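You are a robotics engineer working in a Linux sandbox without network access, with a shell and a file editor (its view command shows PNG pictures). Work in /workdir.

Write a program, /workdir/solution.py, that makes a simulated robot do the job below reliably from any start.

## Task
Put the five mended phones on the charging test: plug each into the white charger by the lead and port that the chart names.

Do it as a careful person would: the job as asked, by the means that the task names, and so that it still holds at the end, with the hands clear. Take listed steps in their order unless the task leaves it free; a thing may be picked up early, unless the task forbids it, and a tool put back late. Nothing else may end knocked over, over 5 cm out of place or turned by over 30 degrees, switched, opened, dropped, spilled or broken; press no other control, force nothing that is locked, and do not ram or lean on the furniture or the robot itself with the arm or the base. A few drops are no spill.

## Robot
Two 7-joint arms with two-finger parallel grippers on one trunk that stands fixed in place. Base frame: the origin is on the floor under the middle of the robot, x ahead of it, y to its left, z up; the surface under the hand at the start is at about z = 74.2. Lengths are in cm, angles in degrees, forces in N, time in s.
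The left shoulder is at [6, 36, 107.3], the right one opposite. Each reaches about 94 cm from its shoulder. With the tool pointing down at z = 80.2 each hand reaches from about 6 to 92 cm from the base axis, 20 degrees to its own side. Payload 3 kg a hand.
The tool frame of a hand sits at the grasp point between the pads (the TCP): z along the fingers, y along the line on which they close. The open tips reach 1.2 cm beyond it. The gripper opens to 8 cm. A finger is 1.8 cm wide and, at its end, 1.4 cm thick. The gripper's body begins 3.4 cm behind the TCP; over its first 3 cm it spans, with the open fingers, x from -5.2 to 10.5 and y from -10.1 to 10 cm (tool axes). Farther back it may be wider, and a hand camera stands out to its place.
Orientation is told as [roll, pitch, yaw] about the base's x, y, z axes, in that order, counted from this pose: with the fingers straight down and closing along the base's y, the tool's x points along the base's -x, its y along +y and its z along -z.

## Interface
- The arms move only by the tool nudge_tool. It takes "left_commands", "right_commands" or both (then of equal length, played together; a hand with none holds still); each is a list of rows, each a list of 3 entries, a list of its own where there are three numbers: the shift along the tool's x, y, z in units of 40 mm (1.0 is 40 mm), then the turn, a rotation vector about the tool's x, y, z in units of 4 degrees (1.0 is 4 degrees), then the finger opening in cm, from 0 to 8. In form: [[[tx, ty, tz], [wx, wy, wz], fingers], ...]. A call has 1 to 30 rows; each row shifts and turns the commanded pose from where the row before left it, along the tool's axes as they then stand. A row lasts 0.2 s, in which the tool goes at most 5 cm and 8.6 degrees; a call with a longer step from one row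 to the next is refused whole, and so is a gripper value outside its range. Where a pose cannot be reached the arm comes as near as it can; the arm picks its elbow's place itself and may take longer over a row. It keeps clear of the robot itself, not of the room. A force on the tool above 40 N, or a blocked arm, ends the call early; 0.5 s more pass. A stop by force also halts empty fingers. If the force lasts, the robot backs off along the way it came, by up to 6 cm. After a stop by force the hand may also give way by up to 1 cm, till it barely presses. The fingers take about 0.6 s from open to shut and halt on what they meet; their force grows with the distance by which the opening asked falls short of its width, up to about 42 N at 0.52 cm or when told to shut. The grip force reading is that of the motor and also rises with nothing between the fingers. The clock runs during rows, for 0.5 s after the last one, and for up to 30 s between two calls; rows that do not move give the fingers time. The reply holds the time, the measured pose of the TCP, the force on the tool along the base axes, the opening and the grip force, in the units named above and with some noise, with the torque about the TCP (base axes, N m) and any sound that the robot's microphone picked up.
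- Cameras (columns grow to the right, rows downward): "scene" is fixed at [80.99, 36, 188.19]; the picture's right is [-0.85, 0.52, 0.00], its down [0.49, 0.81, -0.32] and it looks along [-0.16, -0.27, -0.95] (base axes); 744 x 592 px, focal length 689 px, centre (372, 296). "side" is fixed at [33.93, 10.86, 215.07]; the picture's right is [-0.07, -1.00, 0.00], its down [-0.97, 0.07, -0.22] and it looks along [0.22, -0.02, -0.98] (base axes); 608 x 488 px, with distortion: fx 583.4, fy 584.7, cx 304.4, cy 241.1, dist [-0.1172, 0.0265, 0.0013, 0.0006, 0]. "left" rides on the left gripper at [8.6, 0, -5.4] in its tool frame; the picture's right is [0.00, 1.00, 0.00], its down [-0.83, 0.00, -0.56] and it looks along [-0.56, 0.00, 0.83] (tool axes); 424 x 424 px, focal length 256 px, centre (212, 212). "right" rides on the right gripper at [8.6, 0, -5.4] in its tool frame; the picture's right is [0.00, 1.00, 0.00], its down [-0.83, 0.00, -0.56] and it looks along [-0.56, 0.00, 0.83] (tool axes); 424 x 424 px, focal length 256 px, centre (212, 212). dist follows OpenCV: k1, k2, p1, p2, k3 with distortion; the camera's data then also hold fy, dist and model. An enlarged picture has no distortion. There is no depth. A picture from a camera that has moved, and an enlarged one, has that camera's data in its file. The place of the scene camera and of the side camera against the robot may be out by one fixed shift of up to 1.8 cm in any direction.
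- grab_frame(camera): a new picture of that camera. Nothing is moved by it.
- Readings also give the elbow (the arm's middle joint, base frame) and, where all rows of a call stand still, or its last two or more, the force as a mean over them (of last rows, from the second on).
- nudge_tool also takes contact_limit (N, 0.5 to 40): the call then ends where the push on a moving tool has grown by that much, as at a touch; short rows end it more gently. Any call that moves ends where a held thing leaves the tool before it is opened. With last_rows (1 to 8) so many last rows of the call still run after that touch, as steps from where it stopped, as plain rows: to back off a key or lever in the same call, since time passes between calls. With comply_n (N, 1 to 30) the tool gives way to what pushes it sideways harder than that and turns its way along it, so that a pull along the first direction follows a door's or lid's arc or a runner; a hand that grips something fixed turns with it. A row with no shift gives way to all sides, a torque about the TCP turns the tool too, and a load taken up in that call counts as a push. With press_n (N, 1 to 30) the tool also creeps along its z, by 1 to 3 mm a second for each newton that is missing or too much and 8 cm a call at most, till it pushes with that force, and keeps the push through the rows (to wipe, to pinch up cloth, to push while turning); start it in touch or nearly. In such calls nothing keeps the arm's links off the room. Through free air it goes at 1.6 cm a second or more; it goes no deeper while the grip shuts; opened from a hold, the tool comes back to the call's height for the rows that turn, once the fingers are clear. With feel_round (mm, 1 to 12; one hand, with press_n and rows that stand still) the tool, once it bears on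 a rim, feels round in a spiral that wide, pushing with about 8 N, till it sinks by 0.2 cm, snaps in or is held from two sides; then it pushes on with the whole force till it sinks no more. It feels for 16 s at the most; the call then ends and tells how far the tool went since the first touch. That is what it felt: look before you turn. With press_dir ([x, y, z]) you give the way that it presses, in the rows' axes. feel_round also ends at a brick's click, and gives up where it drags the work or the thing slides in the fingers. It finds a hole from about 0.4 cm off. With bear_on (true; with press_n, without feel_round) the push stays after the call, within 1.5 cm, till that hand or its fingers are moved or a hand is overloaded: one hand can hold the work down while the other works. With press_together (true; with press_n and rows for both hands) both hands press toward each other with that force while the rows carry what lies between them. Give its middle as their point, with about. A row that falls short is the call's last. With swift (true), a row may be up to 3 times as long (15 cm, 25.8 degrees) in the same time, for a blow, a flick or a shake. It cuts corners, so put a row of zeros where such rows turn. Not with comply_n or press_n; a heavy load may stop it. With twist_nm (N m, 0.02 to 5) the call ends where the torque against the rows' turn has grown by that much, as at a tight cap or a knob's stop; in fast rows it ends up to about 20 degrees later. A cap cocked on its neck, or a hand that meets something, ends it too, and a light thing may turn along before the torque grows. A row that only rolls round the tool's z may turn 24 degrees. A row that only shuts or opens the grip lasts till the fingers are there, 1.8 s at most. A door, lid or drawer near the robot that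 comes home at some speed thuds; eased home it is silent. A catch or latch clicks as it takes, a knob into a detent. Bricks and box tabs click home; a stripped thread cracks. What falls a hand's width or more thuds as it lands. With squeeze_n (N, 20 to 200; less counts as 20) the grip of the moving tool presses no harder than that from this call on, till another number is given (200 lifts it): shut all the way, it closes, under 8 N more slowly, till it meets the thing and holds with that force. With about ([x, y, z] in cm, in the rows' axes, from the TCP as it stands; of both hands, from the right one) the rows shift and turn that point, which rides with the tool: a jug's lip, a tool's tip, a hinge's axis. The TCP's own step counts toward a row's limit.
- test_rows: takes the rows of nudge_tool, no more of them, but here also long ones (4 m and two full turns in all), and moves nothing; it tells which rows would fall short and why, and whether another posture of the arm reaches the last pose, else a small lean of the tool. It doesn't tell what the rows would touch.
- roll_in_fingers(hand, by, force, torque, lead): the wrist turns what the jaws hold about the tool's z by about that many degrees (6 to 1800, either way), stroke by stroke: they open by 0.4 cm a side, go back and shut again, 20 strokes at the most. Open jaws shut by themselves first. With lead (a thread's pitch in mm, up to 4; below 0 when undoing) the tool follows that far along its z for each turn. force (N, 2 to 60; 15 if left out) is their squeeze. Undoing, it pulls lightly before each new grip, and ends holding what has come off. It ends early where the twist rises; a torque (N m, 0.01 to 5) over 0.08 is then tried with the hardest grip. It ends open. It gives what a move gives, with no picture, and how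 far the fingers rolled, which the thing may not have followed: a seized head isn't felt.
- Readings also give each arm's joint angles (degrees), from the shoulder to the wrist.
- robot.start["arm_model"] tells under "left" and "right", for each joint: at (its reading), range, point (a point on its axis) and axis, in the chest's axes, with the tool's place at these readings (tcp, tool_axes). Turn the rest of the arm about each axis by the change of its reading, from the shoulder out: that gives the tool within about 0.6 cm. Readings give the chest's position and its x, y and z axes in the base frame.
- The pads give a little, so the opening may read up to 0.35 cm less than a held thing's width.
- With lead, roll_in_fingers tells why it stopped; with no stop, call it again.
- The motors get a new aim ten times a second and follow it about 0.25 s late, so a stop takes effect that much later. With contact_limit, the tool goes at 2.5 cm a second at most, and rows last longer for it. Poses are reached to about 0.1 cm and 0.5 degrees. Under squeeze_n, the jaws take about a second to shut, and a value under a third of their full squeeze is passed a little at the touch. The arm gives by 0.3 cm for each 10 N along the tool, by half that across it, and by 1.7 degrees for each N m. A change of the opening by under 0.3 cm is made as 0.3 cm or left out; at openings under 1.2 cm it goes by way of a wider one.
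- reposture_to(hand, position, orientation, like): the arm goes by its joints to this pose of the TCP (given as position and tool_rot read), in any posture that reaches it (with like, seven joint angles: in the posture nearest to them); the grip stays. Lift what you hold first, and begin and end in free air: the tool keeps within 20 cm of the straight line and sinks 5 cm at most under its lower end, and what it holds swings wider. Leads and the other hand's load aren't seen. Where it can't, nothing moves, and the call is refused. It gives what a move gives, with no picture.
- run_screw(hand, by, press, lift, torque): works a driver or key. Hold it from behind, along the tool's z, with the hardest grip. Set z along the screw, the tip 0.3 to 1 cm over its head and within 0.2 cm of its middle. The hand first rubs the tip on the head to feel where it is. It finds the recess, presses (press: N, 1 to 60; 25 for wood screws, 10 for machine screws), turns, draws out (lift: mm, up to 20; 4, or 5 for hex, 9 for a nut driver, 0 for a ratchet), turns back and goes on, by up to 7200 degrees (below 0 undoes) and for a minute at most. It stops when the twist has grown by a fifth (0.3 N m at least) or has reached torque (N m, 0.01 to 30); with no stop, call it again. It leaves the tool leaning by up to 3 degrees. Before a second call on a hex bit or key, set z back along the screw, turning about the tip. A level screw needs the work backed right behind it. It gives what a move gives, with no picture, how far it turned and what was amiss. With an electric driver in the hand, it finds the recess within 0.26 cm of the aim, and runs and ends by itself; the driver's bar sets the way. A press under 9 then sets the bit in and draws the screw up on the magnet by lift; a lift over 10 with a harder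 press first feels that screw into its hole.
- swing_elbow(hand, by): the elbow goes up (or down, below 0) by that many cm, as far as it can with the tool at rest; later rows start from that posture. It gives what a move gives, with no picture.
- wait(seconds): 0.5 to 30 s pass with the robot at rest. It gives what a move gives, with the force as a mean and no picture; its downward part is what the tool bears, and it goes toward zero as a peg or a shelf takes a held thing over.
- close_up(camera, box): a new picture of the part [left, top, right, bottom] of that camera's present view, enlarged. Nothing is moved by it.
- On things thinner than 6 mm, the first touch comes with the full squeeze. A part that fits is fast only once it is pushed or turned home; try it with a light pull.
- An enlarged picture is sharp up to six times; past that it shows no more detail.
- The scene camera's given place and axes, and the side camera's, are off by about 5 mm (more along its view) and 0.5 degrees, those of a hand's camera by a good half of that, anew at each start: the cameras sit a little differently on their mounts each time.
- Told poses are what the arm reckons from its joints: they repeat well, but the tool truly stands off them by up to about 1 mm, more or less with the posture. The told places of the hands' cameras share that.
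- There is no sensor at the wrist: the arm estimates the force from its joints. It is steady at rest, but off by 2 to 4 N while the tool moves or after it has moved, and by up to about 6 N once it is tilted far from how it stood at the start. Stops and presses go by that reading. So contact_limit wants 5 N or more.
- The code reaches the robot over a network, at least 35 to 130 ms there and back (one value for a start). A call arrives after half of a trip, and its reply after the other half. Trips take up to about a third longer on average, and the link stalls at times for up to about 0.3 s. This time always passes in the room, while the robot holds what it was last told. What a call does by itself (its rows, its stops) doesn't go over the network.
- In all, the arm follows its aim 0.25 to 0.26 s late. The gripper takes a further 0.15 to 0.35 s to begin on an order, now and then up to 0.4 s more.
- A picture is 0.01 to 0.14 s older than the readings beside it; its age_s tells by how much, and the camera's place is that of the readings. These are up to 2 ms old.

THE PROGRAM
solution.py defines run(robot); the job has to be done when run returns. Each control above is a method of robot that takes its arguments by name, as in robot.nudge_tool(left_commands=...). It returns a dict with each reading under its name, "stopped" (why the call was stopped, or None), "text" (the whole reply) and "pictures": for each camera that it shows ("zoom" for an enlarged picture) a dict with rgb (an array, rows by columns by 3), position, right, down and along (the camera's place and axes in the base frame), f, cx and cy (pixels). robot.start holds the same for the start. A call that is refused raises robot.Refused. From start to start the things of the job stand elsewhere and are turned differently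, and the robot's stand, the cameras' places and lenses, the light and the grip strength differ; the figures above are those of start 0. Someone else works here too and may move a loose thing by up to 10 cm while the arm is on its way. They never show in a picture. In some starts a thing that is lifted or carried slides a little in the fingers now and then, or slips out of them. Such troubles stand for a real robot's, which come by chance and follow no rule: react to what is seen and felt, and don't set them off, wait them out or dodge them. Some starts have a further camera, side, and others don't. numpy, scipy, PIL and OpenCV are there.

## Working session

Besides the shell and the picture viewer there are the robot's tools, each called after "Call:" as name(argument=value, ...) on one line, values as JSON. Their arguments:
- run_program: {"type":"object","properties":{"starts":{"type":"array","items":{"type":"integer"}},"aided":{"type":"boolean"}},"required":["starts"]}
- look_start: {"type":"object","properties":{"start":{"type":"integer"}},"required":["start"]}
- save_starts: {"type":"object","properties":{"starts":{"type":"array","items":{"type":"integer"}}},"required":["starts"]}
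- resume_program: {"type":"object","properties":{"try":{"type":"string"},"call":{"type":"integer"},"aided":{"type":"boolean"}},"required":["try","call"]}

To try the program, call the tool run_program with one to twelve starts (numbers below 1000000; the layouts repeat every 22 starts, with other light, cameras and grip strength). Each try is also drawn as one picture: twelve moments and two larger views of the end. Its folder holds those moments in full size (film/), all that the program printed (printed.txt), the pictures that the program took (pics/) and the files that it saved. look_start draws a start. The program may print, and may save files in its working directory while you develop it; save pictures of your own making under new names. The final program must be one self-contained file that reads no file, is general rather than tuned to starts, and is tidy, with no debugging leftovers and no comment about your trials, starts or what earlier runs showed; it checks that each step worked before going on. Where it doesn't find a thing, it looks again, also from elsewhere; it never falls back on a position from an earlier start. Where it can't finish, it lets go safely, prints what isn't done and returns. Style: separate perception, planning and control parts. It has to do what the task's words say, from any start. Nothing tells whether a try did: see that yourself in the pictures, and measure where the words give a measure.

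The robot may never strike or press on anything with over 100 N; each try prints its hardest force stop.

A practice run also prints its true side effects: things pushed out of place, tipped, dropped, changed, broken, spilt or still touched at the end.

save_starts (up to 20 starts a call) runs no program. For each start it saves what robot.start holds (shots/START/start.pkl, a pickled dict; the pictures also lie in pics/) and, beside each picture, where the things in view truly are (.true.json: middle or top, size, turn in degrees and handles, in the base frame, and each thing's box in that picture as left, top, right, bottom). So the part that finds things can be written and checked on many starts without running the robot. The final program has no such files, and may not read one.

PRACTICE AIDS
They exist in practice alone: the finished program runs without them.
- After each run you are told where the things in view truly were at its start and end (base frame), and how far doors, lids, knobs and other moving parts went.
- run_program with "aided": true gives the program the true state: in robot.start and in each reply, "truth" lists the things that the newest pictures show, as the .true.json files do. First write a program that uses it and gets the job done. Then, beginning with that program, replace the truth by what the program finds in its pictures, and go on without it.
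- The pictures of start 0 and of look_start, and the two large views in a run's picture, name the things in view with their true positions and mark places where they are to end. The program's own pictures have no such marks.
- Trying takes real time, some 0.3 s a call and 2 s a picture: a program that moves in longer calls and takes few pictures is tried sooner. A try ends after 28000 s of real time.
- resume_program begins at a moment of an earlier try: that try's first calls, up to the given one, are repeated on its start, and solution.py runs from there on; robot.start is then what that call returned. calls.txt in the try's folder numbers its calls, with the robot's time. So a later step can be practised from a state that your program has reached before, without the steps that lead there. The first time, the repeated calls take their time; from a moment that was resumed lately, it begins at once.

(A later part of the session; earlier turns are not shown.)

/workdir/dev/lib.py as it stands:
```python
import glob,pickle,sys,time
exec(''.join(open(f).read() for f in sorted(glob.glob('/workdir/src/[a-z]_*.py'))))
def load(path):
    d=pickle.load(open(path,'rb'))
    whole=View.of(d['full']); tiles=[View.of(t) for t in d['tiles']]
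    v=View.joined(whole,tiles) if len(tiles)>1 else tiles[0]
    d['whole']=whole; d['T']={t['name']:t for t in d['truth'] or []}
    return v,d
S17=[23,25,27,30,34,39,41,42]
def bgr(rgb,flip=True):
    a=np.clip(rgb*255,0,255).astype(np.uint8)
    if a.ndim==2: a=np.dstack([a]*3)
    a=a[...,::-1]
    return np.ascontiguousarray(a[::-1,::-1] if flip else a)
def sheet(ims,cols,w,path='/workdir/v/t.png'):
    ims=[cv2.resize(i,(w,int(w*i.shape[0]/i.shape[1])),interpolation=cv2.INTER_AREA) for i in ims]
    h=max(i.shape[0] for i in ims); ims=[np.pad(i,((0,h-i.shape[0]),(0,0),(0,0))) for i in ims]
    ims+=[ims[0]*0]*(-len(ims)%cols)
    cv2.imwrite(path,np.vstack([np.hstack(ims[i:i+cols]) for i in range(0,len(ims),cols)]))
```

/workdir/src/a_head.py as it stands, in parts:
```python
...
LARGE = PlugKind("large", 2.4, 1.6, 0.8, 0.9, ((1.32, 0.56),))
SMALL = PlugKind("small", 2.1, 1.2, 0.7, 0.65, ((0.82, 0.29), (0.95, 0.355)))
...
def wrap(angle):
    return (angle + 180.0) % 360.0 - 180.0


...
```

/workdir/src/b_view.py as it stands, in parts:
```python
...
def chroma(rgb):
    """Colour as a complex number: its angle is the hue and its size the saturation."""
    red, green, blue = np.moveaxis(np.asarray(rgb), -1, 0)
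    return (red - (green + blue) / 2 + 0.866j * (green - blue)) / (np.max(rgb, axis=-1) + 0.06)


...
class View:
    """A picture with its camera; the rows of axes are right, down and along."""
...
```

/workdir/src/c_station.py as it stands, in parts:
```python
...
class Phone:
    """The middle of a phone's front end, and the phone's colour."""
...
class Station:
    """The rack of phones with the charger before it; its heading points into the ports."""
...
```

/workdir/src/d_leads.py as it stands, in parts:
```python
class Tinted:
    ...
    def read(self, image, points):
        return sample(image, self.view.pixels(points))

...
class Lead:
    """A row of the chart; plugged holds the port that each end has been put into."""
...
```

```bash
cd /workdir; cat runs/018_start0/log.txt; echo; head -90 runs/018_start25/log.txt | cut -c1-330; tail -3 runs/018_start25/log.txt | cut -c1-330
```

```text
[46 28s] END real 27 cpu 2

[27 16s] ORDERS [65.98, -0.91] -0.1 [-0.03, 0.01, 0.01, 0.0, -0.01] [('green', 0, [5.5, 3.7]), ('red', 1, [5.5, -3.6]), ('yellow', 2, [5.5, 7.3]), ('white', 3, [5.5, -7.2]), ('blue', 4, [5.5, 0.1])] cam [[0.01, 0.25, -0.14], [0.05, -0.08, 0.02]]
[38 19s] SCENE d001 gL(6,22,-116|0.96) gS(2,20,-111|0.96) rL(28,4,-69|0.98) rS(24,5,-68|0.98) yL(13,15,71|0.99) yS(9,14,73|0.97) wL(24,-11,52|0.91) wS(21,-13,53|0.99) bL(13,-8,102|0.96) bS(8,-7,101|0.93) cpu6.0
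[38 19s] STEP white large left cost 1.22 cord 0.0 at [24.35, -10.69] pitch/yaw -15.0 52 goal None
[40 28s]   aim d002 err [-0.02, -0.1] 0 z 74.4 tilt 90
[43 31s]    . l {'contact_limit': 7} [41.33, -12.12, 75.41] [-0.1, -15.0, 50.9] F [0.4, -1.0, 0.2] 2.39 ["stopped in row 15 (left hand): the force on the tool changed by as much as was asked; the commanded pose now lies on the row's line, as far along as the tool got"]
[43 35s]   touch -0.18
[45 38s]   grip 1.48 38.9
[50 44s]   port d003 [60.4, -8.13, 76.41] moved [-0.06, -0.01, 0.09] score 0.9800000190734863
[51 44s]   held d004 [-0.01, 0.0, 0.09] up 1.0 score 0.800000011920929 true [0.19, 0.0, -0.05] yaw 0.0 tilt 90
[54 48s]    . l {'press_n': 22.0, 'feel_round': 4} [58.82, -8.2, 77.52] [0.6, -11.7, -0.2] F [-0.7, 1.2, 0.8] 1.48 ['the left tool went since the first touch: [0.78, 0.03, 0.09]', 'heard: snap', 'stopped in row 5 (left hand): it sank and bears again, or is held from two sides; the commanded pose is now the measured one']
[55 52s]    . l {'press_n': 27.0} [59.02, -8.21, 77.41] [1.0, -10.9, -0.4] F [-24.8, 5.9, 6.5] 1.48 []
[57 58s] TROUBLE the hand fell short of a pose
[70 64s] SCENE d005 gL(6,22,-116|0.96) gS(1,20,-112|0.97) rL(28,4,-69|0.98) rS(24,5,-69|0.98) yL(13,15,71|0.99) yS(9,14,73|0.97) wS(15,-16,-45|1.00) bL(13,-8,104|0.67) bS(8,-6,101|0.71) cpu5.4
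[70 64s] STEP red large left cost 1.42 cord 0.0 at [28.42, 3.92] pitch/yaw -15.0 -69 goal None
[72 72s]   aim d006 err [-0.12, -0.1] 0 z 74.4 tilt 90
[75 76s]    . l {'contact_limit': 7} [37.4, 3.5, 75.4] [0.0, -15.0, -69.0] F [-0.9, -1.2, 1.9] 2.39 ["stopped in row 14 (left hand): the force on the tool changed by as much as was asked; the commanded pose now lies on the row's line, as far along as the tool got"]
[75 79s]   touch -0.19
[77 82s]   grip 1.48 38.6
[82 89s]   port d007 [60.37, -4.53, 76.43] moved [-0.1, -0.05, 0.11] score 0.9900000095367432
[83 89s]   held d008 [0.08, -0.0, 0.05] up -1.0 score 0.9900000095367432 true [0.25, -0.01, -0.05] yaw -1.0 tilt 91
[85 92s]    . l {'press_n': 22.0, 'feel_round': 4} [58.73, -4.59, 77.52] [0.4, -13.6, 0.1] F [-0.9, -1.1, 0.4] 1.46 ['the left tool went since the first touch: [0.74, -0.02, 0.12]', 'heard: snap', 'stopped in row 5 (left hand): it sank and bears again, or is held from two sides; the commanded pose is now the measured one']
[86 96s]    . l {'press_n': 27.0} [58.85, -4.63, 77.4] [0.6, -12.8, 0.0] F [-26.8, 3.7, 4.7] 1.48 []
[88 102s] TROUBLE the hand fell short of a pose
[101 107s] SCENE d009 gL(6,22,-116|0.97) gS(1,20,-111|0.96) rS(25,-4,-152|0.97) yL(13,15,72|0.99) yS(9,14,73|0.97) wS(14,-17,-49|1.00) bL(12,-8,100|0.61) bS(8,-6,100|0.69) cpu5.4
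[101 107s] STEP green large left cost 13.23 cord 2.0 at [3.79, 25.91] pitch/yaw -15.0 -112 goal ([22.2, 23.0], 0)
[103 118s]   aim d010
[106 121s]    . l {'contact_limit': 7} [62.39, 25.29, 75.61] [-0.2, -14.9, -115.1] F [0.7, -0.8, 0.8] 1.41 ["stopped in row 13 (left hand): the force on the tool changed by as much as was asked; the commanded pose now lies on the row's line, as far along as the tool got"]
[106 124s]   touch 0.02
[108 127s]   grip 0.17 38.8
[111 135s]    . l {'contact_limit': 7} [43.81, 22.06, 75.6] [-0.3, -14.8, 0.3] F [0.7, 0.5, 3.5] 0.11 ["stopped in row 14 (left hand): the force on the tool changed by as much as was asked; the commanded pose now lies on the row's line, as far along as the tool got"]
[111 138s]   touch 0.01
[124 145s] SCENE d011 gL(17,23,-3|0.99) gS(12,24,-28|0.91) rS(25,-4,-152|0.98) yL(13,15,72|0.99) yS(9,14,73|0.97) wS(14,-17,-49|1.00) bL(12,-8,100|0.61) bS(8,-6,99|0.69) cpu5.3
[124 145s] STEP green large left cost 2.05 cord 0.0 at [16.81, 22.69] pitch/yaw -15.0 -3 goal None
[126 154s]   aim d012 err [-0.11, -0.15] 0 z 74.6 tilt 90
[129 157s]    . l {'contact_limit': 7} [48.74, 21.66, 75.61] [-0.1, -14.8, -1.6] F [1.6, -1.0, 2.0] 2.39 ["stopped in row 12 (left hand): the force on the tool changed by as much as was asked; the commanded pose now lies on the row's line, as far along as the tool got"]
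[129 160s]   touch 0.02
[131 163s]   grip 1.48 39.5
[136 171s]   port d013 [60.44, 2.68, 76.42] moved [-0.04, -0.11, 0.1] score 0.9700000286102295
[137 171s]   held d014 [0.04, 0.0, -0.04] up -1.0 score 0.9700000286102295 true [0.07, 0.02, -0.1] yaw 0.0 tilt 90
[141 176s]    . l {'press_n': 22.0, 'feel_round': 4} [58.86, 2.59, 77.54] [0.1, -13.7, 0.0] F [-0.8, -1.2, -0.1] 1.48 ['the left tool went since the first touch: [0.77, -0.07, 0.09]', 'heard: snap', 'stopped in row 5 (left hand): it sank and bears again, or is held from two sides; the commanded pose is now the measured one']
[142 180s]    . l {'press_n': 27.0} [58.95, 2.56, 77.48] [0.3, -12.7, -0.1] F [-27.7, 4.9, 7.2] 1.48 []
[144 186s] TROUBLE the hand fell short of a pose
[157 192s] SCENE d015 gS(13,18,40|0.98) rS(25,-4,-153|0.98) yL(13,15,72|0.99) yS(9,14,73|0.97) wS(14,-17,-50|1.00) bL(12,-8,100|0.61) bS(8,-6,101|0.71) cpu4.8
[157 192s] STEP yellow large left cost 19.29 cord 5.0 at [15.59, 8.46] pitch/yaw -15.0 70 goal ([25.2, 25.0], 0)
[159 200s]   aim d016
[162 203s]    . l {'contact_limit': 7} [50.16, 7.31, 75.62] [0.0, -14.9, 69.7] F [0.0, -2.5, 1.3] 1.41 ["stopped in row 12 (left hand): the force on the tool changed by as much as was asked; the commanded pose now lies on the row's line, as far along as the tool got"]
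[162 206s]   touch 0.03
[164 209s]   grip 0.17 39.3
[167 216s]    . l {'contact_limit': 7} [40.86, 24.09, 75.42] [-0.2, -14.8, -0.3] F [-0.8, -1.0, 3.8] 0.17 ["stopped in row 15 (left hand): the force on the tool changed by as much as was asked; the commanded pose now lies on the row's line, as far along as the tool got"]
[167 219s]   touch -0.17
[180 226s] SCENE d017 gS(12,20,51|0.98) rS(25,-4,-156|0.97) yL(16,26,2|0.98) yS(13,17,-17|0.93) wS(14,-17,-50|1.00) bL(12,-8,100|0.61) bS(8,-6,99|0.70) cpu3.8
[180 226s] STEP yellow large left cost 0.79 cord 0.0 at [15.8, 25.7] pitch/yaw -15.0 2 goal None
[182 234s]   aim d018 err [-0.0, -0.11] 0 z 74.6 tilt 90
[185 237s]    . l {'contact_limit': 7} [49.72, 24.76, 75.62] [0.0, -14.8, 3.0] F [-0.5, -2.2, 1.4] 2.39 ["stopped in row 13 (left hand): the force on the tool changed by as much as was asked; the commanded pose now lies on the row's line, as far along as the tool got"]
[185 241s]   touch 0.03
[187 243s]   grip 1.48 39.0
[192 251s]   port d019 [60.48, 6.29, 76.41] moved [-0.0, -0.14, 0.09] score 0.9800000190734863
[193 251s]   held d020 [0.05, -0.0, -0.01] up -1.0 score 0.9900000095367432 true [0.13, 0.04, -0.1] yaw 0.0 tilt 90
[195 254s]    . l {'press_n': 22.0, 'feel_round': 4} [58.83, 6.17, 77.55] [0.4, -13.2, -0.3] F [0.3, -1.7, -0.1] 1.48 ['the left tool went since the first touch: [0.78, -0.06, 0.1]', 'heard: snap', 'stopped in row 5 (left hand): it sank and bears again, or is held from two sides; the commanded pose is now the measured one']
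[196 258s]    . l {'press_n': 27.0} [58.93, 6.17, 77.48] [0.6, -12.2, -0.3] F [-28.5, 3.2, 6.5] 1.48 []
[198 264s] TROUBLE the hand fell short of a pose
[211 270s] SCENE d021 gS(12,20,51|0.99) rS(25,-4,-156|0.97) yS(12,15,69|0.97) wS(14,-17,-49|1.00) bL(12,-8,100|0.60) bS(8,-6,101|0.70) cpu3.5
[211 270s] STEP blue large left cost 20.77 cord 14.0 at [8.36, -23.08] pitch/yaw -15.0 -39 goal ([34.2, -25.0], 180)
[213 278s]   aim d022
[216 281s]    . l {'contact_limit': 7} [57.36, -23.86, 75.6] [0.0, -14.7, -35.8] F [-0.3, -1.4, 3.3] 1.41 ["stopped in row 12 (left hand): the force on the tool changed by as much as was asked; the commanded pose now lies on the row's line, as far along as the tool got"]
[216 284s]   touch 0.01
[218 287s]   grip 0.19 38.7
[219 287s]    . l {} [35.33, -25.87, 80.07] [-0.2, -14.7, -174.9] F [1.1, -2.3, 0.7] 0.15 ['left hand out of reach, approached as far as the arm can: row 26 (row 26: the arm would meet the other arm; short by 0.6 cm and 5.0 degrees)']
[219 292s] TROUBLE the hand fell short of a pose
[220 292s]    . l {} [35.33, -25.86, 80.06] [-0.2, -14.7, -174.8] F [1.1, -2.4, 0.6] 0.15 ['left hand out of reach, approached as far as the arm can: row 1 (row 1: the arm would meet the other arm; short by 0.8 cm and 0.0 degrees)']
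[222 295s]    . l {} [35.33, -25.86, 80.06] [-0.2, -14.7, -174.8] F [1.1, -2.4, 0.8] 1.37 ['left hand out of reach, approached as far as the arm can: row 1 (row 1: the arm would meet the other arm; short by 0.9 cm and 0.0 degrees)']
[223 296s]    . l {} [35.33, -25.86, 80.06] [-0.2, -14.7, -174.8] F [1.1, -2.5, 0.7] 0.0 ['left hand out of reach, approached as far as the arm can: row 1 (row 1: the arm would meet the other arm; short by 2.7 cm and 0.0 degrees)']
[225 298s]    . l {} [35.33, -25.86, 80.06] [-0.2, -14.7, -174.8] F [1.0, -2.4, 0.8] 1.41 ['left hand out of reach, approached as far as the arm can: row 1 (row 1: the arm would meet the other arm; short by 0.9 cm and 0.0 degrees)']
[226 299s]    . l {} [35.33, -25.86, 80.06] [-0.2, -14.7, -174.8] F [1.1, -2.4, 0.8] 0.0 ['left hand out of reach, approached as far as the arm can: row 1 (row 1: the arm would meet the other arm; short by 2.7 cm and 0.0 degrees)']
[228 302s]    . l {} [35.34, -25.86, 80.06] [-0.2, -14.7, -174.8] F [1.1, -2.5, 0.9] 1.41 ['left hand out of reach, approached as far as the arm can: row 1 (row 1: the arm would meet the other arm; short by 0.9 cm and 0.0 degrees)']
[229 303s]    . l {} [35.33, -25.86, 80.06] [-0.2, -14.7, -174.8] F [1.1, -2.4, 0.8] 0.0 ['left hand out of reach, approached as far as the arm can: row 1 (row 1: the arm would meet the other arm; short by 2.7 cm and 0.0 degrees)']
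[231 306s]    . l {} [35.33, -25.87, 80.06] [-0.2, -14.7, -174.8] F [1.0, -2.4, 0.7] 1.41 ['left hand out of reach, approached as far as the arm can: row 1 (row 1: the arm would meet the other arm; short by 0.9 cm and 0.0 degrees)']
[232 307s]    . l {} [35.33, -25.86, 80.06] [-0.2, -14.7, -174.8] F [1.0, -2.5, 0.7] 0.0 ['left hand out of reach, approached as far as the arm can: row 1 (row 1: the arm would meet the other arm; short by 2.7 cm and 0.0 degrees)']
[234 310s]    . l {} [35.33, -25.86, 80.06] [-0.2, -14.7, -174.8] F [0.9, -2.3, 0.8] 1.41 ['left hand out of reach, approached as far as the arm can: row 1 (row 1: the arm would meet the other arm; short by 0.9 cm and 0.0 degrees)']
[235 310s]    . l {} [35.33, -25.87, 80.06] [-0.2, -14.7, -174.8] F [1.1, -2.4, 0.8] 0.0 ['left hand out of reach, approached as far as the arm can: row 1 (row 1: the arm would meet the other arm; short by 2.7 cm and 0.0 degrees)']
[237 313s]    . l {} [35.33, -25.86, 80.06] [-0.2, -14.7, -174.8] F [1.0, -2.4, 0.7] 1.41 ['left hand out of reach, approached as far as the arm can: row 1 (row 1: the arm would meet the other arm; short by 0.9 cm and 0.0 degrees)']
[238 314s]    . l {} [35.33, -25.87, 80.06] [-0.2, -14.7, -174.8] F [1.0, -2.3, 0.7] 0.0 ['left hand out of reach, approached as far as the arm can: row 1 (row 1: the arm would meet the other arm; short by 2.7 cm and 0.0 degrees)']
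[240 317s]    . l {} [35.33, -25.86, 80.06] [-0.2, -14.7, -174.8] F [1.0, -2.2, 0.8] 1.41 ['left hand out of reach, approached as far as the arm can: row 1 (row 1: the arm would meet the other arm; short by 0.9 cm and 0.0 degrees)']
[241 318s]    . l {} [35.33, -25.87, 80.06] [-0.2, -14.7, -174.8] F [1.1, -2.2, 0.8] 0.0 ['left hand out of reach, approached as far as the arm can: row 1 (row 1: the arm would meet the other arm; short by 2.7 cm and 0.0 degrees)']
[243 320s]    . l {} [35.33, -25.87, 80.06] [-0.2, -14.7, -174.8] F [1.0, -2.2, 0.7] 1.41 ['left hand out of reach, approached as far as the arm can: row 1 (row 1: the arm would meet the other arm; short by 0.9 cm and 0.0 degrees)']
[244 321s]    . l {} [35.33, -25.86, 80.06] [-0.2, -14.7, -174.8] F [1.0, -2.2, 0.7] 0.0 ['left hand out of reach, approached as far as the arm can: row 1 (row 1: the arm would meet the other arm; short by 2.7 cm and 0.0 degrees)']
[246 324s]    . l {} [35.33, -25.87, 80.06] [-0.2, -14.7, -174.8] F [0.9, -2.2, 0.7] 1.41 ['left hand out of reach, approached as far as the arm can: row 1 (row 1: the arm would meet the other arm; short by 0.9 cm and 0.0 degrees)']
[247 325s]    . l {} [35.33, -25.87, 80.06] [-0.2, -14.7, -174.8] F [0.9, -2.2, 0.7] 0.0 ['left hand out of reach, approached as far as the arm can: row 1 (row 1: the arm would meet the other arm; short by 2.7 cm and 0.0 degrees)']
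[249 328s]    . l {} [35.33, -25.87, 80.06] [-0.2, -14.7, -174.8] F [1.0, -2.2, 0.8] 1.41 ['left hand out of reach, approached as far as the arm can: row 1 (row 1: the arm would meet the other arm; short by 0.9 cm and 0.0 degrees)']
[250 329s]    . l {} [35.33, -25.87, 80.06] [-0.2, -14.7, -174.8] F [0.9, -2.2, 0.6] 0.0 ['left hand out of reach, approached as far as the arm can: row 1 (row 1: the arm would meet the other arm; short by 2.7 cm and 0.0 degrees)']
[381 494s]    . l {} [35.32, -25.87, 80.06] [-0.2, -14.7, -174.8] F [1.1, -2.3, 0.9] 1.41 ['left hand out of reach, approached as far as the arm can: row 1 (row 1: the arm would meet the other arm; short by 0.9 cm and 0.0 degrees)']
[382 494s]    . l {} [35.32, -25.87, 80.06] [-0.2, -14.7, -174.8] F [1.1, -2.3, 1.0] 1.41 ['left hand out of reach, approached as far as the arm can: row 1 (row 1: the arm would meet the other arm; short by 2.7 cm and 0.0 degrees)']
[382 495s] END real 372 cpu 40
```

```bash
cd /workdir; grep -v "stopped in row .* the force on the tool changed\|  touch\|  grip" runs/018_start27/log.txt | cut -c1-250 | sed -e "s/, 'stopped in row 5 (.*//" | head -150
```

```text
[27 16s] ORDERS [80.68, 8.83] -0.03 [0.02, -0.01, -0.01, 0.04, 0.0] [('green', 0, [5.2, 3.8]), ('red', 1, [5.2, -3.5]), ('yellow', 2, [5.2, 7.5]), ('white', 3, [5.2, -7.1]), ('blue', 4, [5.2, 0.2])] cam [[0.04, -0.22, -0.48], [0.09, 0.34, 0.42]]
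[38 19s] SCENE d001 gL(6,18,-57|0.98) gS(2,20,-55|0.86) rL(19,18,-93|0.98) rS(16,19,-87|0.99) yL(15,11,58|0.99) yS(11,8,60|0.98) wL(17,-5,91|1.00) wS(13,-4,94|1.00) bL(12,-15,95|0.94) bS(8,-15,93|0.94) cpu6.4
[38 19s] STEP green large left cost 0.34 cord 0.0 at [6.29, 17.63] pitch/yaw -15.0 -57 goal None
[40 28s]   aim d002 err [-0.12, -0.02] 0 z 74.6 tilt 90
[50 46s]   port d003 [75.38, 12.63, 76.4] moved [-0.07, -0.03, 0.08] score 0.9800000190734863
[51 46s]   held d004 [0.0, -0.0, 0.01] up -2.0 score 0.9800000190734863 true [0.18, 0.02, -0.12] yaw -1.0 tilt 90
[53 49s]    . l {'press_n': 22.0, 'feel_round': 4} [73.31, 12.56, 77.14] [-1.1, -15.6, 1.1] F [-5.8, 1.9, -2.7] 1.49 ['the left tool went since the first touch: [0.3, -0.07, -0.32]']
[58 73s]   port d005 [75.49, 12.65, 76.38] moved [0.11, 0.02, -0.02] score 0.9800000190734863
[59 73s]   held d006 [0.07, -0.0, 0.05] up 4.0 score 0.9700000286102295 true [0.04, -0.02, 0.05] yaw 0.0 tilt 95
[63 78s]    . l {'press_n': 22.0, 'feel_round': 6} [73.95, 12.6, 77.5] [-0.2, -8.2, 0.1] F [-2.6, -0.9, 1.2] 1.49 ['the left tool went since the first touch: [0.75, -0.03, 0.08]', 'heard: snap'
[64 82s]    . l {'press_n': 27.0} [74.12, 12.59, 77.44] [0.1, -7.3, 0.1] F [-25.1, 3.1, 6.6] 1.49 []
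[77 90s] SCENE d007 gS(9,15,15|0.99) rL(19,17,-83|0.98) rS(16,17,-87|0.99) yL(15,11,57|0.99) yS(11,8,58|0.98) wL(17,-5,91|1.00) wS(13,-4,95|1.00) bL(12,-15,97|0.94) bS(8,-15,94|0.95) cpu5.1
[77 90s] STEP red large left cost 12.7 cord 2.0 at [19.24, 21.49] pitch/yaw 0.0 -86 goal ([22.2, 23.0], 0)
[79 100s]   aim d008
[101 125s] SCENE d009 gS(9,15,15|0.99) rL(18,23,-5|0.99) rS(17,19,-49|0.97) yL(15,11,58|0.99) yS(11,8,60|0.98) wL(17,-5,92|1.00) wS(22,7,-108|0.58) !ERR 14.9 159 bL(12,-15,93|0.95) bS(8,-15,93|0.95) cpu5.5
[101 125s] STEP white large right cost 13.59 cord 2.0 at [16.91, -8.87] pitch/yaw 0.0 88 goal ([25.2, -12.0], 0)
[104 137s]   aim d010
[126 165s] SCENE d011 gS(9,15,15|0.99) rL(18,23,-5|0.99) rS(17,19,-48|0.97) yL(15,11,58|0.99) yS(11,8,59|0.98) wL(21,-12,9|0.99) wS(22,7,-103|0.58) !ERR 15.8 151 bL(12,-15,94|0.94) bS(8,-15,93|0.95) cpu5.4
[126 165s] STEP white large left cost 1.03 cord 0.0 at [20.51, -11.55] pitch/yaw -15.0 9 goal None
[128 173s]   aim d012 err [0.18, -0.06] -1 z 75.0 tilt 91
[138 189s]   port d013 [75.45, 1.84, 76.37] moved [-0.01, 0.11, 0.05] score 1.0
[139 189s]   held d014 [-0.21, 0.0, -0.13] up -20.5 score 0.7900000214576721 true [-0.12, 0.0, 0.31] yaw 1.0 tilt 91
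[139 189s] TROUBLE the plug sits badly in the fingers
[158 206s] SCENE d015 gS(9,15,15|0.99) rL(18,23,-5|0.99) rS(17,19,-48|0.97) yL(15,11,58|0.99) yS(11,8,58|0.98) wL(-) !true [16.2 -7.1] z74.6 t90 wS(22,7,-98|0.57) !ERR 17.7 95 bL(12,-15,94|0.94) bS(8,-15,93|0.94) cpu4.6
[158 206s] STEP blue large right cost 9.88 cord 0.0 at [12.31, -15.31] pitch/yaw -15.0 94 goal ([18.4, -15.0], 0)
[161 217s]   aim d016 err [0.03, -0.03] 0 z 74.6 tilt 90
[184 247s] SCENE d017 gS(9,15,15|0.99) rL(18,23,-5|0.99) rS(17,19,-49|0.96) yL(15,11,58|0.99) yS(11,8,60|0.98) wL(-) !true [16.2 -7.1] z74.6 t90 wS(-) !true [15.2 -9.3] z74.5 t90 bL(17,-14,27|0.97) bS(10,-15,41|0.93) cpu3.9
[184 247s] STEP blue large left cost 0.87 cord 0.0 at [17.41, -13.57] pitch/yaw -15.0 27 goal None
[186 254s]   aim d018 err [-0.03, -0.1] 0 z 74.6 tilt 90
[196 269s]   port d019 [75.56, 9.03, 76.37] moved [0.1, 0.02, 0.05] score 0.9900000095367432
[197 269s]   held d020 [0.11, 0.0, 0.0] up 0.0 score 0.9599999785423279 true [0.03, -0.04, -0.02] yaw 0.0 tilt 90
[199 272s]    . l {'press_n': 22.0, 'feel_round': 4} [73.9, 8.98, 77.53] [0.4, -12.4, -0.2] F [-1.4, 0.1, 1.0] 1.49 ['the left tool went since the first touch: [0.74, -0.04, 0.08]', 'heard: snap'
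[200 277s]    . l {'press_n': 27.0} [74.0, 8.95, 77.4] [0.7, -11.7, -0.2] F [-25.9, 3.3, 6.5] 1.49 []
[202 282s] TROUBLE the hand fell short of a pose
[215 288s] SCENE d021 gS(9,15,14|0.99) rL(18,23,-5|0.99) rS(17,19,-49|0.96) yL(15,11,58|0.99) yS(11,8,59|0.98) wL(17,-7,-11|1.00) wS(16,-9,-4|0.95) bS(9,-14,-24|0.96) cpu4.0
[215 288s] STEP yellow large left cost 15.2 cord 2.0 at [17.31, 6.99] pitch/yaw 0.0 58 goal ([30.2, 16.0], 0)
[217 296s]   aim d022
[238 320s] SCENE d023 gS(36,17,131|0.99) rL(18,23,-9|0.99) rS(18,18,-57|0.98) yL(26,16,1|0.98) yS(14,9,5|0.98) wL(17,-7,-11|1.00) wS(-) !true [15.2 -9.3] z74.5 t90 bS(9,-14,-25|0.97) cpu3.8
[238 320s] STEP yellow large left cost 1.98 cord 0.0 at [25.63, 16.32] pitch/yaw -15.0 1 goal None
[240 327s]   aim d024 err [-0.17, -0.07] 0 z 74.4 tilt 90
[250 344s]   port d025 [75.57, 16.24, 76.35] moved [0.12, -0.06, 0.03] score 0.9800000190734863
[251 344s]   held d026 [0.0, 0.0, 0.0] up -2.0 score 0.9800000190734863 true [0.21, 0.04, -0.09] yaw 0.0 tilt 90
[255 349s]    . l {'press_n': 22.0, 'feel_round': 4} [73.69, 16.17, 77.52] [0.6, -14.5, -0.2] F [-0.3, -1.4, 0.7] 1.49 ['the left tool went since the first touch: [0.78, -0.09, 0.06]', 'heard: snap'
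[256 353s]    . l {'press_n': 27.0} [73.82, 16.14, 77.39] [0.8, -13.6, -0.2] F [-25.3, 1.7, 5.7] 1.49 []
[258 359s] TROUBLE the hand fell short of a pose
[271 365s] SCENE d027 gS(34,15,120|0.99) rL(18,23,-9|0.99) rS(18,18,-57|0.98) yS(10,10,57|0.96) wL(17,-7,-11|1.00) wS(16,-9,-4|0.95) bS(9,-14,-24|0.97) cpu3.6
[271 365s] STEP red large left cost 7.11 cord 0.0 at [17.57, 22.51] pitch/yaw -15.0 -9 goal None
[273 372s]   aim d028 err [-0.01, 0.02] 0 z 74.6 tilt 86
[277 379s] TROUBLE something lies under the fingers
[290 387s] SCENE d029 gS(34,15,120|0.99) rL(17,22,-7|0.99) rS(18,18,-56|0.98) yS(10,10,56|0.96) wL(17,-7,-11|1.00) wS(16,-9,-4|0.93) bS(9,-14,-24|0.97) cpu3.2
[290 387s] STEP red large left cost 16.87 cord 0.0 at [17.41, 22.31] pitch/yaw -15.0 -7 goal None
[292 394s]   aim d030 err [-0.07, -0.02] 0 z 74.6 tilt 86
[302 410s]   port d031 [75.49, 5.44, 76.38] moved [0.03, 0.07, 0.06] score 0.9900000095367432
[303 410s]   held d032 [0.14, 0.0, -0.05] up -3.5 score 0.949999988079071 true [0.05, 0.05, -0.02] yaw 0.0 tilt 87
[305 413s]    . l {'press_n': 22.0, 'feel_round': 4} [73.85, 5.41, 77.51] [0.0, -15.9, 0.0] F [-1.4, -1.4, 1.9] 1.49 ['the left tool went since the first touch: [0.73, -0.04, 0.09]', 'heard: snap'
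[306 418s]    . l {'press_n': 27.0} [73.93, 5.4, 77.41] [0.3, -15.0, 0.0] F [-26.4, 3.5, 6.8] 1.49 []
[308 423s] TROUBLE the hand fell short of a pose
[321 429s] SCENE d033 gS(34,15,120|0.99) rS(14,16,61|0.99) yS(10,10,58|0.96) wL(17,-7,-12|1.00) wS(16,-9,-3|0.94) bS(9,-14,-24|0.96) cpu3.9
[321 429s] STEP white large left cost 17.42 cord 7.0 at [25.63, -4.66] pitch/yaw 0.0 -14 goal ([27.2, -18.0], 0)
[323 436s]   aim d034
[344 460s] SCENE d035 gS(34,15,120|0.99) rS(14,16,63|0.99) yS(10,10,56|0.97) wL(19,-14,35|1.00) !ERR 0.2 179 wS(15,-13,11|0.94) !ERR 0.1 178 bS(11,-18,-7|0.96) cpu4.4
[344 460s] STEP white large left cost 19.21 cord 6.0 at [26.38, -18.03] pitch/yaw 0.0 15 goal ([26.2, -24.0], 0)
[346 467s]   aim d036
[367 491s] SCENE d037 gS(34,15,120|0.99) rS(14,16,63|0.99) yS(10,10,57|0.96) wL(18,-24,0|1.00) !ERR 0.2 179 wS(17,-13,25|1.00) !ERR 0.2 179 bS(12,-21,-53|0.96) cpu4.2
[367 491s] STEP white large left cost 3.38 cord 0.0 at [17.67, -24.03] pitch/yaw -15.0 0 goal None
[369 498s]   aim d038 err [1.8, 0.07] -180 z 74.6 tilt 90
[379 516s]   port d039 [75.41, 1.84, 76.39] moved [-0.05, 0.11, 0.07] score 1.0
[380 516s]   held d040 [0.0, 0.0, 0.0] up 1.0 score 0.6100000143051147 true [1.0, 0.01, -0.07] yaw -180.0 tilt 91
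[384 521s]    . l {'press_n': 22.0, 'feel_round': 4} [73.89, 1.78, 77.65] [1.0, -10.9, 0.0] F [-2.2, 0.8, 0.1] 1.49 ['the left tool went since the first touch: [0.78, 0.03, 0.1]', 'heard: snap'
[385 526s]    . l {'press_n': 27.0} [74.13, 1.73, 77.5] [1.3, -9.9, -0.1] F [-24.3, 5.3, 6.9] 1.49 []
[387 532s] TROUBLE the hand fell short of a pose
[391 538s]   gap d041 yellow large (0.09, 0.99) true [75.45, 16.2, 76.4] port [75.57, 16.24, 76.35]
[393 540s]   gap d042 green large (0.24, 0.99) true [75.35, 12.63, 76.4] port [75.49, 12.65, 76.38]
[395 541s]   gap d043 blue large (0.11, 0.98) true [75.55, 9.0, 76.4] port [75.56, 9.03, 76.37]
[397 542s]   gap d044 red large (0.05, 0.99) true [75.55, 5.4, 76.4] port [75.49, 5.44, 76.38]
[399 543s]   gap d045 white large (-0.05, 0.93) true [76.45, 1.8, 76.4] port [75.41, 1.84, 76.39]
[410 546s] SCENE d046 gS(34,15,120|0.99) rS(14,16,63|0.99) yS(10,10,56|0.96) wS(14,-16,-88|1.00) !ERR 0.3 179 bS(12,-21,-56|0.96) cpu3.3
[410 546s] STEP blue small right cost 2.4 cord 0.0 at [12.09, -20.91] pitch/yaw -15.0 -56 goal None
[413 556s]   aim d047 err [-0.09, 0.08] 1 z 74.5 tilt 90
[423 572s]   port d048 [81.1, -6.22, 80.01] moved [0.43, 0.01, -0.04] score 0.9700000286102295
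[424 572s]   held d049 [-0.1, 0.0, 0.02] up 2.5 score 0.8999999761581421 true [0.13, -0.03, 0.0] yaw 0.0 tilt 93
[428 577s]    . r {'press_n': 22.0, 'feel_round': 4} [79.6, -6.21, 81.22] [-0.3, -10.4, 0.2] F [-2.4, -0.6, 0.6] 1.08 ['the right tool went since the first touch: [0.69, 0.0, 0.04]', 'heard: snap'
[429 583s]    . r {'press_n': 27.0} [79.9, -6.17, 81.06] [-0.5, -9.5, 0.2] F [-25.1, -5.1, 2.7] 1.08 []
[443 595s] SCENE d050 gS(34,15,120|0.99) rS(14,16,64|0.99) yS(10,10,57|0.96) wS(13,-16,-89|1.00) !ERR 0.3 178 cpu3.2
[443 595s] STEP green small right cost 13.52 cord 0.0 at [34.01, 15.28] pitch/yaw -15.0 120 goal ([24.6, 15.0], 0)
[445 602s]    . r {} [45.36, 22.0, 86.95] [-0.2, 0.4, 112.9] F [-1.4, -0.7, -0.6] 2.09 ['right hand out of reach, approached as far as the arm can: row 17 (row 17: the arm would meet the other arm; short by 3.6 cm and 7.0 degrees)']
[445 607s] TROUBLE the hand fell short of a pose
[457 614s] SCENE d051 gS(34,15,120|0.99) rS(14,16,63|0.99) yS(10,10,57|0.96) wS(13,-16,-88|1.00) !ERR 0.3 179 cpu3.1
[457 614s] STEP red small left cost 13.75 cord 2.0 at [16.0, 12.28] pitch/yaw -15.0 63 goal ([22.0, 11.0], 0)
[459 620s]   aim d052
[480 644s] SCENE d053 gS(34,15,121|0.99) rS(18,13,45|0.99) yS(10,10,56|0.96) wS(13,-16,-89|1.00) !ERR 0.3 178 cpu3.4
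[480 644s] STEP red small left cost 0.91 cord 0.0 at [18.26, 12.81] pitch/yaw -15.0 45 goal None
[482 651s]   aim d054 err [0.01, -0.02] 1 z 74.5 tilt 90
[492 668s]   port d055 [81.24, 16.67, 79.99] moved [0.55, 0.27, -0.06] score 0.9800000190734863
[493 668s]   held d056 [-0.0, -0.0, -0.01] up -0.5 score 0.949999988079071 true [0.05, -0.04, -0.02] yaw 0.0 tilt 90
[496 672s]    . l {'press_n': 22.0, 'feel_round': 4} [79.62, 16.5, 81.16] [-0.5, -11.8, 1.2] F [0.2, -1.7, 1.4] 1.08 ['the left tool went since the first touch: [0.68, -0.14, 0.01]', 'heard: snap'
[497 685s]    . l {'press_n': 27.0} [79.93, 16.54, 81.06] [-0.3, -10.9, 0.9] F [-23.2, 2.9, 5.3] 1.08 []
[510 693s] SCENE d057 gS(34,15,120|0.99) yS(10,10,57|0.97) wS(13,-16,-89|1.00) !ERR 0.2 178 cpu2.5
[510 693s] STEP green small right cost 16.41 cord 2.0 at [31.96, 11.77] pitch/yaw -15.0 118 goal ([22.0, 15.0], 0)
[513 704s]   aim d058
[535 734s] SCENE d059 gS(18,17,28|0.99) yS(10,10,56|0.97) wS(13,-16,-89|1.00) !ERR 0.3 178 cpu2.6
[535 734s] STEP green small left cost 1.6 cord 0.0 at [18.08, 17.03] pitch/yaw -15.0 28 goal None
[537 740s]   aim d060 err [-0.03, -0.09] 3 z 74.5 tilt 90
[547 757s]   port d061 [81.26, 24.25, 80.0] moved [0.6, 0.35, -0.05] score 0.9800000190734863
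[548 757s]   held d062 [0.04, -0.0, -0.05] up 0.0 score 0.8899999856948853 true [0.09, -0.02, -0.06] yaw 0.0 tilt 90
[552 762s]    . l {'press_n': 22.0, 'feel_round': 4} [79.62, 24.23, 81.23] [0.3, -11.9, -0.2] F [0.5, -0.9, -0.5] 1.08 ['the left tool went since the first touch: [0.73, -0.05, -0.01]', 'heard: snap'
[553 766s]    . l {'press_n': 27.0} [79.95, 24.18, 81.05] [0.4, -11.0, -0.2] F [-23.5, 0.3, 3.9] 1.08 []
[566 774s] SCENE d063 yS(10,10,54|0.98) wS(13,-16,-89|1.00) !ERR 0.3 178 cpu2.2
[566 774s] STEP yellow small left cost 28.0 cord 6.0 at [14.74, 3.98] pitch/yaw 0.0 40 goal ([22.0, 13.0], 0)
[568 780s]   aim d064
[574 788s]    . l {} [61.71, 21.86, 79.93] [0.3, 0.2, 0.0] F [0.8, -3.3, -0.2] 0.22 ['heard: pop']
[589 802s] SCENE d065 yS(6,7,-9|0.68) !ERR 9.5 150 wS(13,-16,-88|1.00) !ERR 0.2 179 cpu2.2
[600 807s] SCENE d066 yS(6,7,-10|0.85) !ERR 9.6 151 wS(6,-8,-1|0.97) !ERR 11.4 94 cpu1.9
[600 807s] STEP white small left cost 14.91 cord 4.0 at [11.57, -8.41] pitch/yaw -15.0 -2 goal ([21.0, -20.0], 0)
[602 813s] TROUBLE the lead is not where it was seen
[613 815s] SCENE d068 yS(6,8,3|0.66) !ERR 9.7 138 wS(13,-16,-89|1.00) !ERR 0.2 178 cpu2.2
[624 820s] SCENE d069 yS(6,7,-10|0.85) !ERR 9.6 151 wS(6,-8,-1|0.97) !ERR 11.4 94 cpu2.2
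[624 820s] STEP white small left cost 29.29 cord 4.0 at [11.55, -8.37] pitch/yaw -15.0 -2 goal ([21.0, -20.0], 0)
[626 826s] TROUBLE the lead is not where it was seen
[637 828s] SCENE d071 yS(15,9,-44|0.72) !ERR 0.3 175 wS(13,-16,-88|1.00) !ERR 0.3 179 cpu2.4
[648 834s] SCENE d072 yS(6,7,-10|0.84) !ERR 9.6 151 wS(6,-8,0|0.97) !ERR 11.4 93 cpu2.4
[660 842s] SCENE d073 yS(6,9,5|0.66) !ERR 9.6 136 wS(13,-16,-88|1.00) !ERR 0.3 179 cpu2.3
[660 842s] STEP yellow small left cost 19.33 cord 3.0 at [11.1, 9.14] pitch/yaw 0.0 -13 goal ([19.0, 23.0], 0)
[663 850s]   aim d074
[667 858s] TROUBLE something lies under the fingers
[680 864s] SCENE d075 yS(16,7,-57|0.84) !ERR 0.2 155 wS(13,-16,-88|1.00) !ERR 0.3 179 cpu2.2
[691 869s] SCENE d076 yS(-) !true [15.2  7. ] z75.0 t76 wS(6,-8,0|0.98) !ERR 11.4 93 cpu2.1
[703 877s] SCENE d077 yS(16,8,-60|0.86) !ERR 0.3 158 wS(-) !true [ 13.2 -16.4] z74.5 t90 cpu2.1
[714 882s] SCENE d078 yS(-) !true [15.2  7. ] z75.0 t76 wS(13,-16,-89|1.00) !ERR 0.2 178 cpu1.7
[714 882s] STEP yellow small left cost 30.28 cord 0.0 at [15.56, 7.27] pitch/yaw -15.0 -57 goal None
[717 890s] TROUBLE the lead is not where it was seen
[728 893s] SCENE d080 yS(16,7,-57|0.82) !ERR 0.2 155 wS(13,-16,-88|1.00) !ERR 0.3 179 cpu2.5
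[739 898s] SCENE d081 yS(-) !true [15.2  7. ] z75.0 t76 wS(6,-8,-1|0.97) !ERR 11.4 94 cpu2.2
[751 907s] SCENE d082 yS(16,8,-59|0.87) !ERR 0.4 157 wS(13,-16,-88|1.00) !ERR 0.2 179 cpu2.6
[762 912s] SCENE d083 yS(16,8,-64|0.51) !ERR 1.4 162 wS(13,-16,-89|1.00) !ERR 0.2 178 cpu2.1
[762 912s] STEP white small left cost 43.85 cord 4.0 at [11.55, -8.39] pitch/yaw -15.0 -2 goal ([21.0, -20.0], 0)
[765 922s] TROUBLE the lead is not where it was seen
[776 924s] SCENE d085 yS(16,7,-57|0.84) !ERR 0.1 155 wS(13,-16,-88|1.00) !ERR 0.2 179 cpu2.4
[787 930s] SCENE d086 yS(-) !true [15.2  7. ] z75.0 t76 wS(6,-8,-1|0.97) !ERR 11.4 94 cpu2.3
[799 938s] SCENE d087 yS(16,8,-60|0.89) !ERR 0.4 158 wS(13,-16,-89|1.00) !ERR 0.2 178 cpu2.7
[810 943s] SCENE d088 yS(-) !true [15.2  7. ] z75.0 t76 wS(13,-16,-88|1.00) !ERR 0.2 179 cpu1.8
[810 943s] STEP yellow small left cost 44.78 cord 0.0 at [15.5, 7.21] pitch/yaw -15.0 -57 goal None
[813 952s] TROUBLE the lead is not where it was seen
[824 954s] SCENE d090 yS(16,7,-57|0.83) !ERR 0.2 155 wS(13,-16,-88|1.00) !ERR 0.3 179 cpu2.6
[835 960s] SCENE d091 yS(-) !true [15.2  7. ] z75.0 t76 wS(6,-8,-1|0.97) !ERR 11.4 94 cpu2.4
[847 968s] SCENE d092 yS(16,8,-60|0.88) !ERR 0.4 158 wS(13,-16,-89|1.00) !ERR 0.3 178 cpu2.5
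[858 974s] SCENE d093 yS(16,7,-62|0.77) !ERR 0.3 160 wS(13,-16,-89|1.00) !ERR 0.2 178 cpu1.9
[858 974s] STEP yellow small left cost 48.13 cord 2.0 at [17.66, 10.66] pitch/yaw 0.0 -55 goal ([19.0, 24.0], 0)
[861 982s]   aim d094
[865 990s] TROUBLE something lies under the fingers
```

```bash
cd /workdir; sed -n 50,60p runs/018_start25/calls.txt | cut -c1-400; ls runs/018_start25 | head -50; du -sh runs/018_*; df -h /workdir | tail -1
```

```text
50 44.3 s close_up
51 44.5 s close_up
52 47.2 s nudge_tool
53 48.2 s nudge_tool
54 52.5 s nudge_tool
55 54.1 s nudge_tool
56 56.5 s nudge_tool
57 57.9 s nudge_tool
58 59.4 s nudge_tool
59 61.2 s nudge_tool
60 63.6 s nudge_tool
calls.txt
d001_scene.pkl
d002_aim.pkl
d003_port.pkl
d004_held.pkl
d005_scene.pkl
d006_aim.pkl
d007_port.pkl
d008_held.pkl
d009_scene.pkl
d010_aim.pkl
d011_scene.pkl
d012_aim.pkl
d013_port.pkl
d014_held.pkl
d015_scene.pkl
d016_aim.pkl
d017_scene.pkl
d018_aim.pkl
d019_port.pkl
d020_held.pkl
d021_scene.pkl
d022_aim.pkl
film
film.png
log.txt
pics
printed.txt
solution.py
15M	runs/018_start0
41M	runs/018_start25
820M	runs/018_start27
41M	runs/018_start34
/dev/vda        252G  3.4G   78G   5% /
```

```bash
cd /workdir; cat >> dev/lib.py <<'EOF'
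def unpack(p):
    rgb=cv2.imdecode(p['png'],cv2.IMREAD_COLOR).astype(np.float32)/255*p['k']
    return View(rgb,p['position'],p['axes'],p['focal'],p['centre'])
def dump(run,n):
    f=glob.glob(f'/workdir/runs/{run}/d{n:03d}_*.pkl')[0]
    d=pickle.load(open(f,'rb')); d['views']=[unpack(p) for p in d['views']]; d['view']=d['views'][0]
    s=d['station']
    if s: d['station']=Station(s['origin'],s['heading'],[Phone(*p) for p in s['phones']])
    d['leads']=[Lead(c,p,s,{(LARGE if k=='large' else SMALL):v for k,v in pl.items()}) for c,p,s,pl in d['leads']]
    if 'kind' in d: d['kind']=LARGE if d['kind']=='large' else SMALL
    return d
_NAMES={'green':131,'red':1,'yellow':49,'blue':-137}
def nm(c):
    c=chroma(c)
    return 'white' if abs(c)<.2 else min(_NAMES,key=lambda n:abs(wrap(np.degrees(np.angle(c))-_NAMES[n])))
EOF
cat > dev/see.py <<'EOF'
import sys
exec(open('/workdir/dev/lib.py').read())
run=sys.argv[1]; cols=int(sys.argv[2]); w=int(sys.argv[3]); ims=[]
for n in sys.argv[4:]:
    d=dump(run,int(n))
    for v in d['views']:
        i=bgr(v.rgb); i=cv2.resize(i,(w,int(w*i.shape[0]/i.shape[1])),interpolation=cv2.INTER_AREA); cv2.putText(i,n,(5,20),0,.6,(0,255,255),2); ims.append(i)
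sheet(ims,cols,w)
EOF
python dev/see.py 018_start27 3 660 1 33 46 57 63 65
```

```text
(no output)
```

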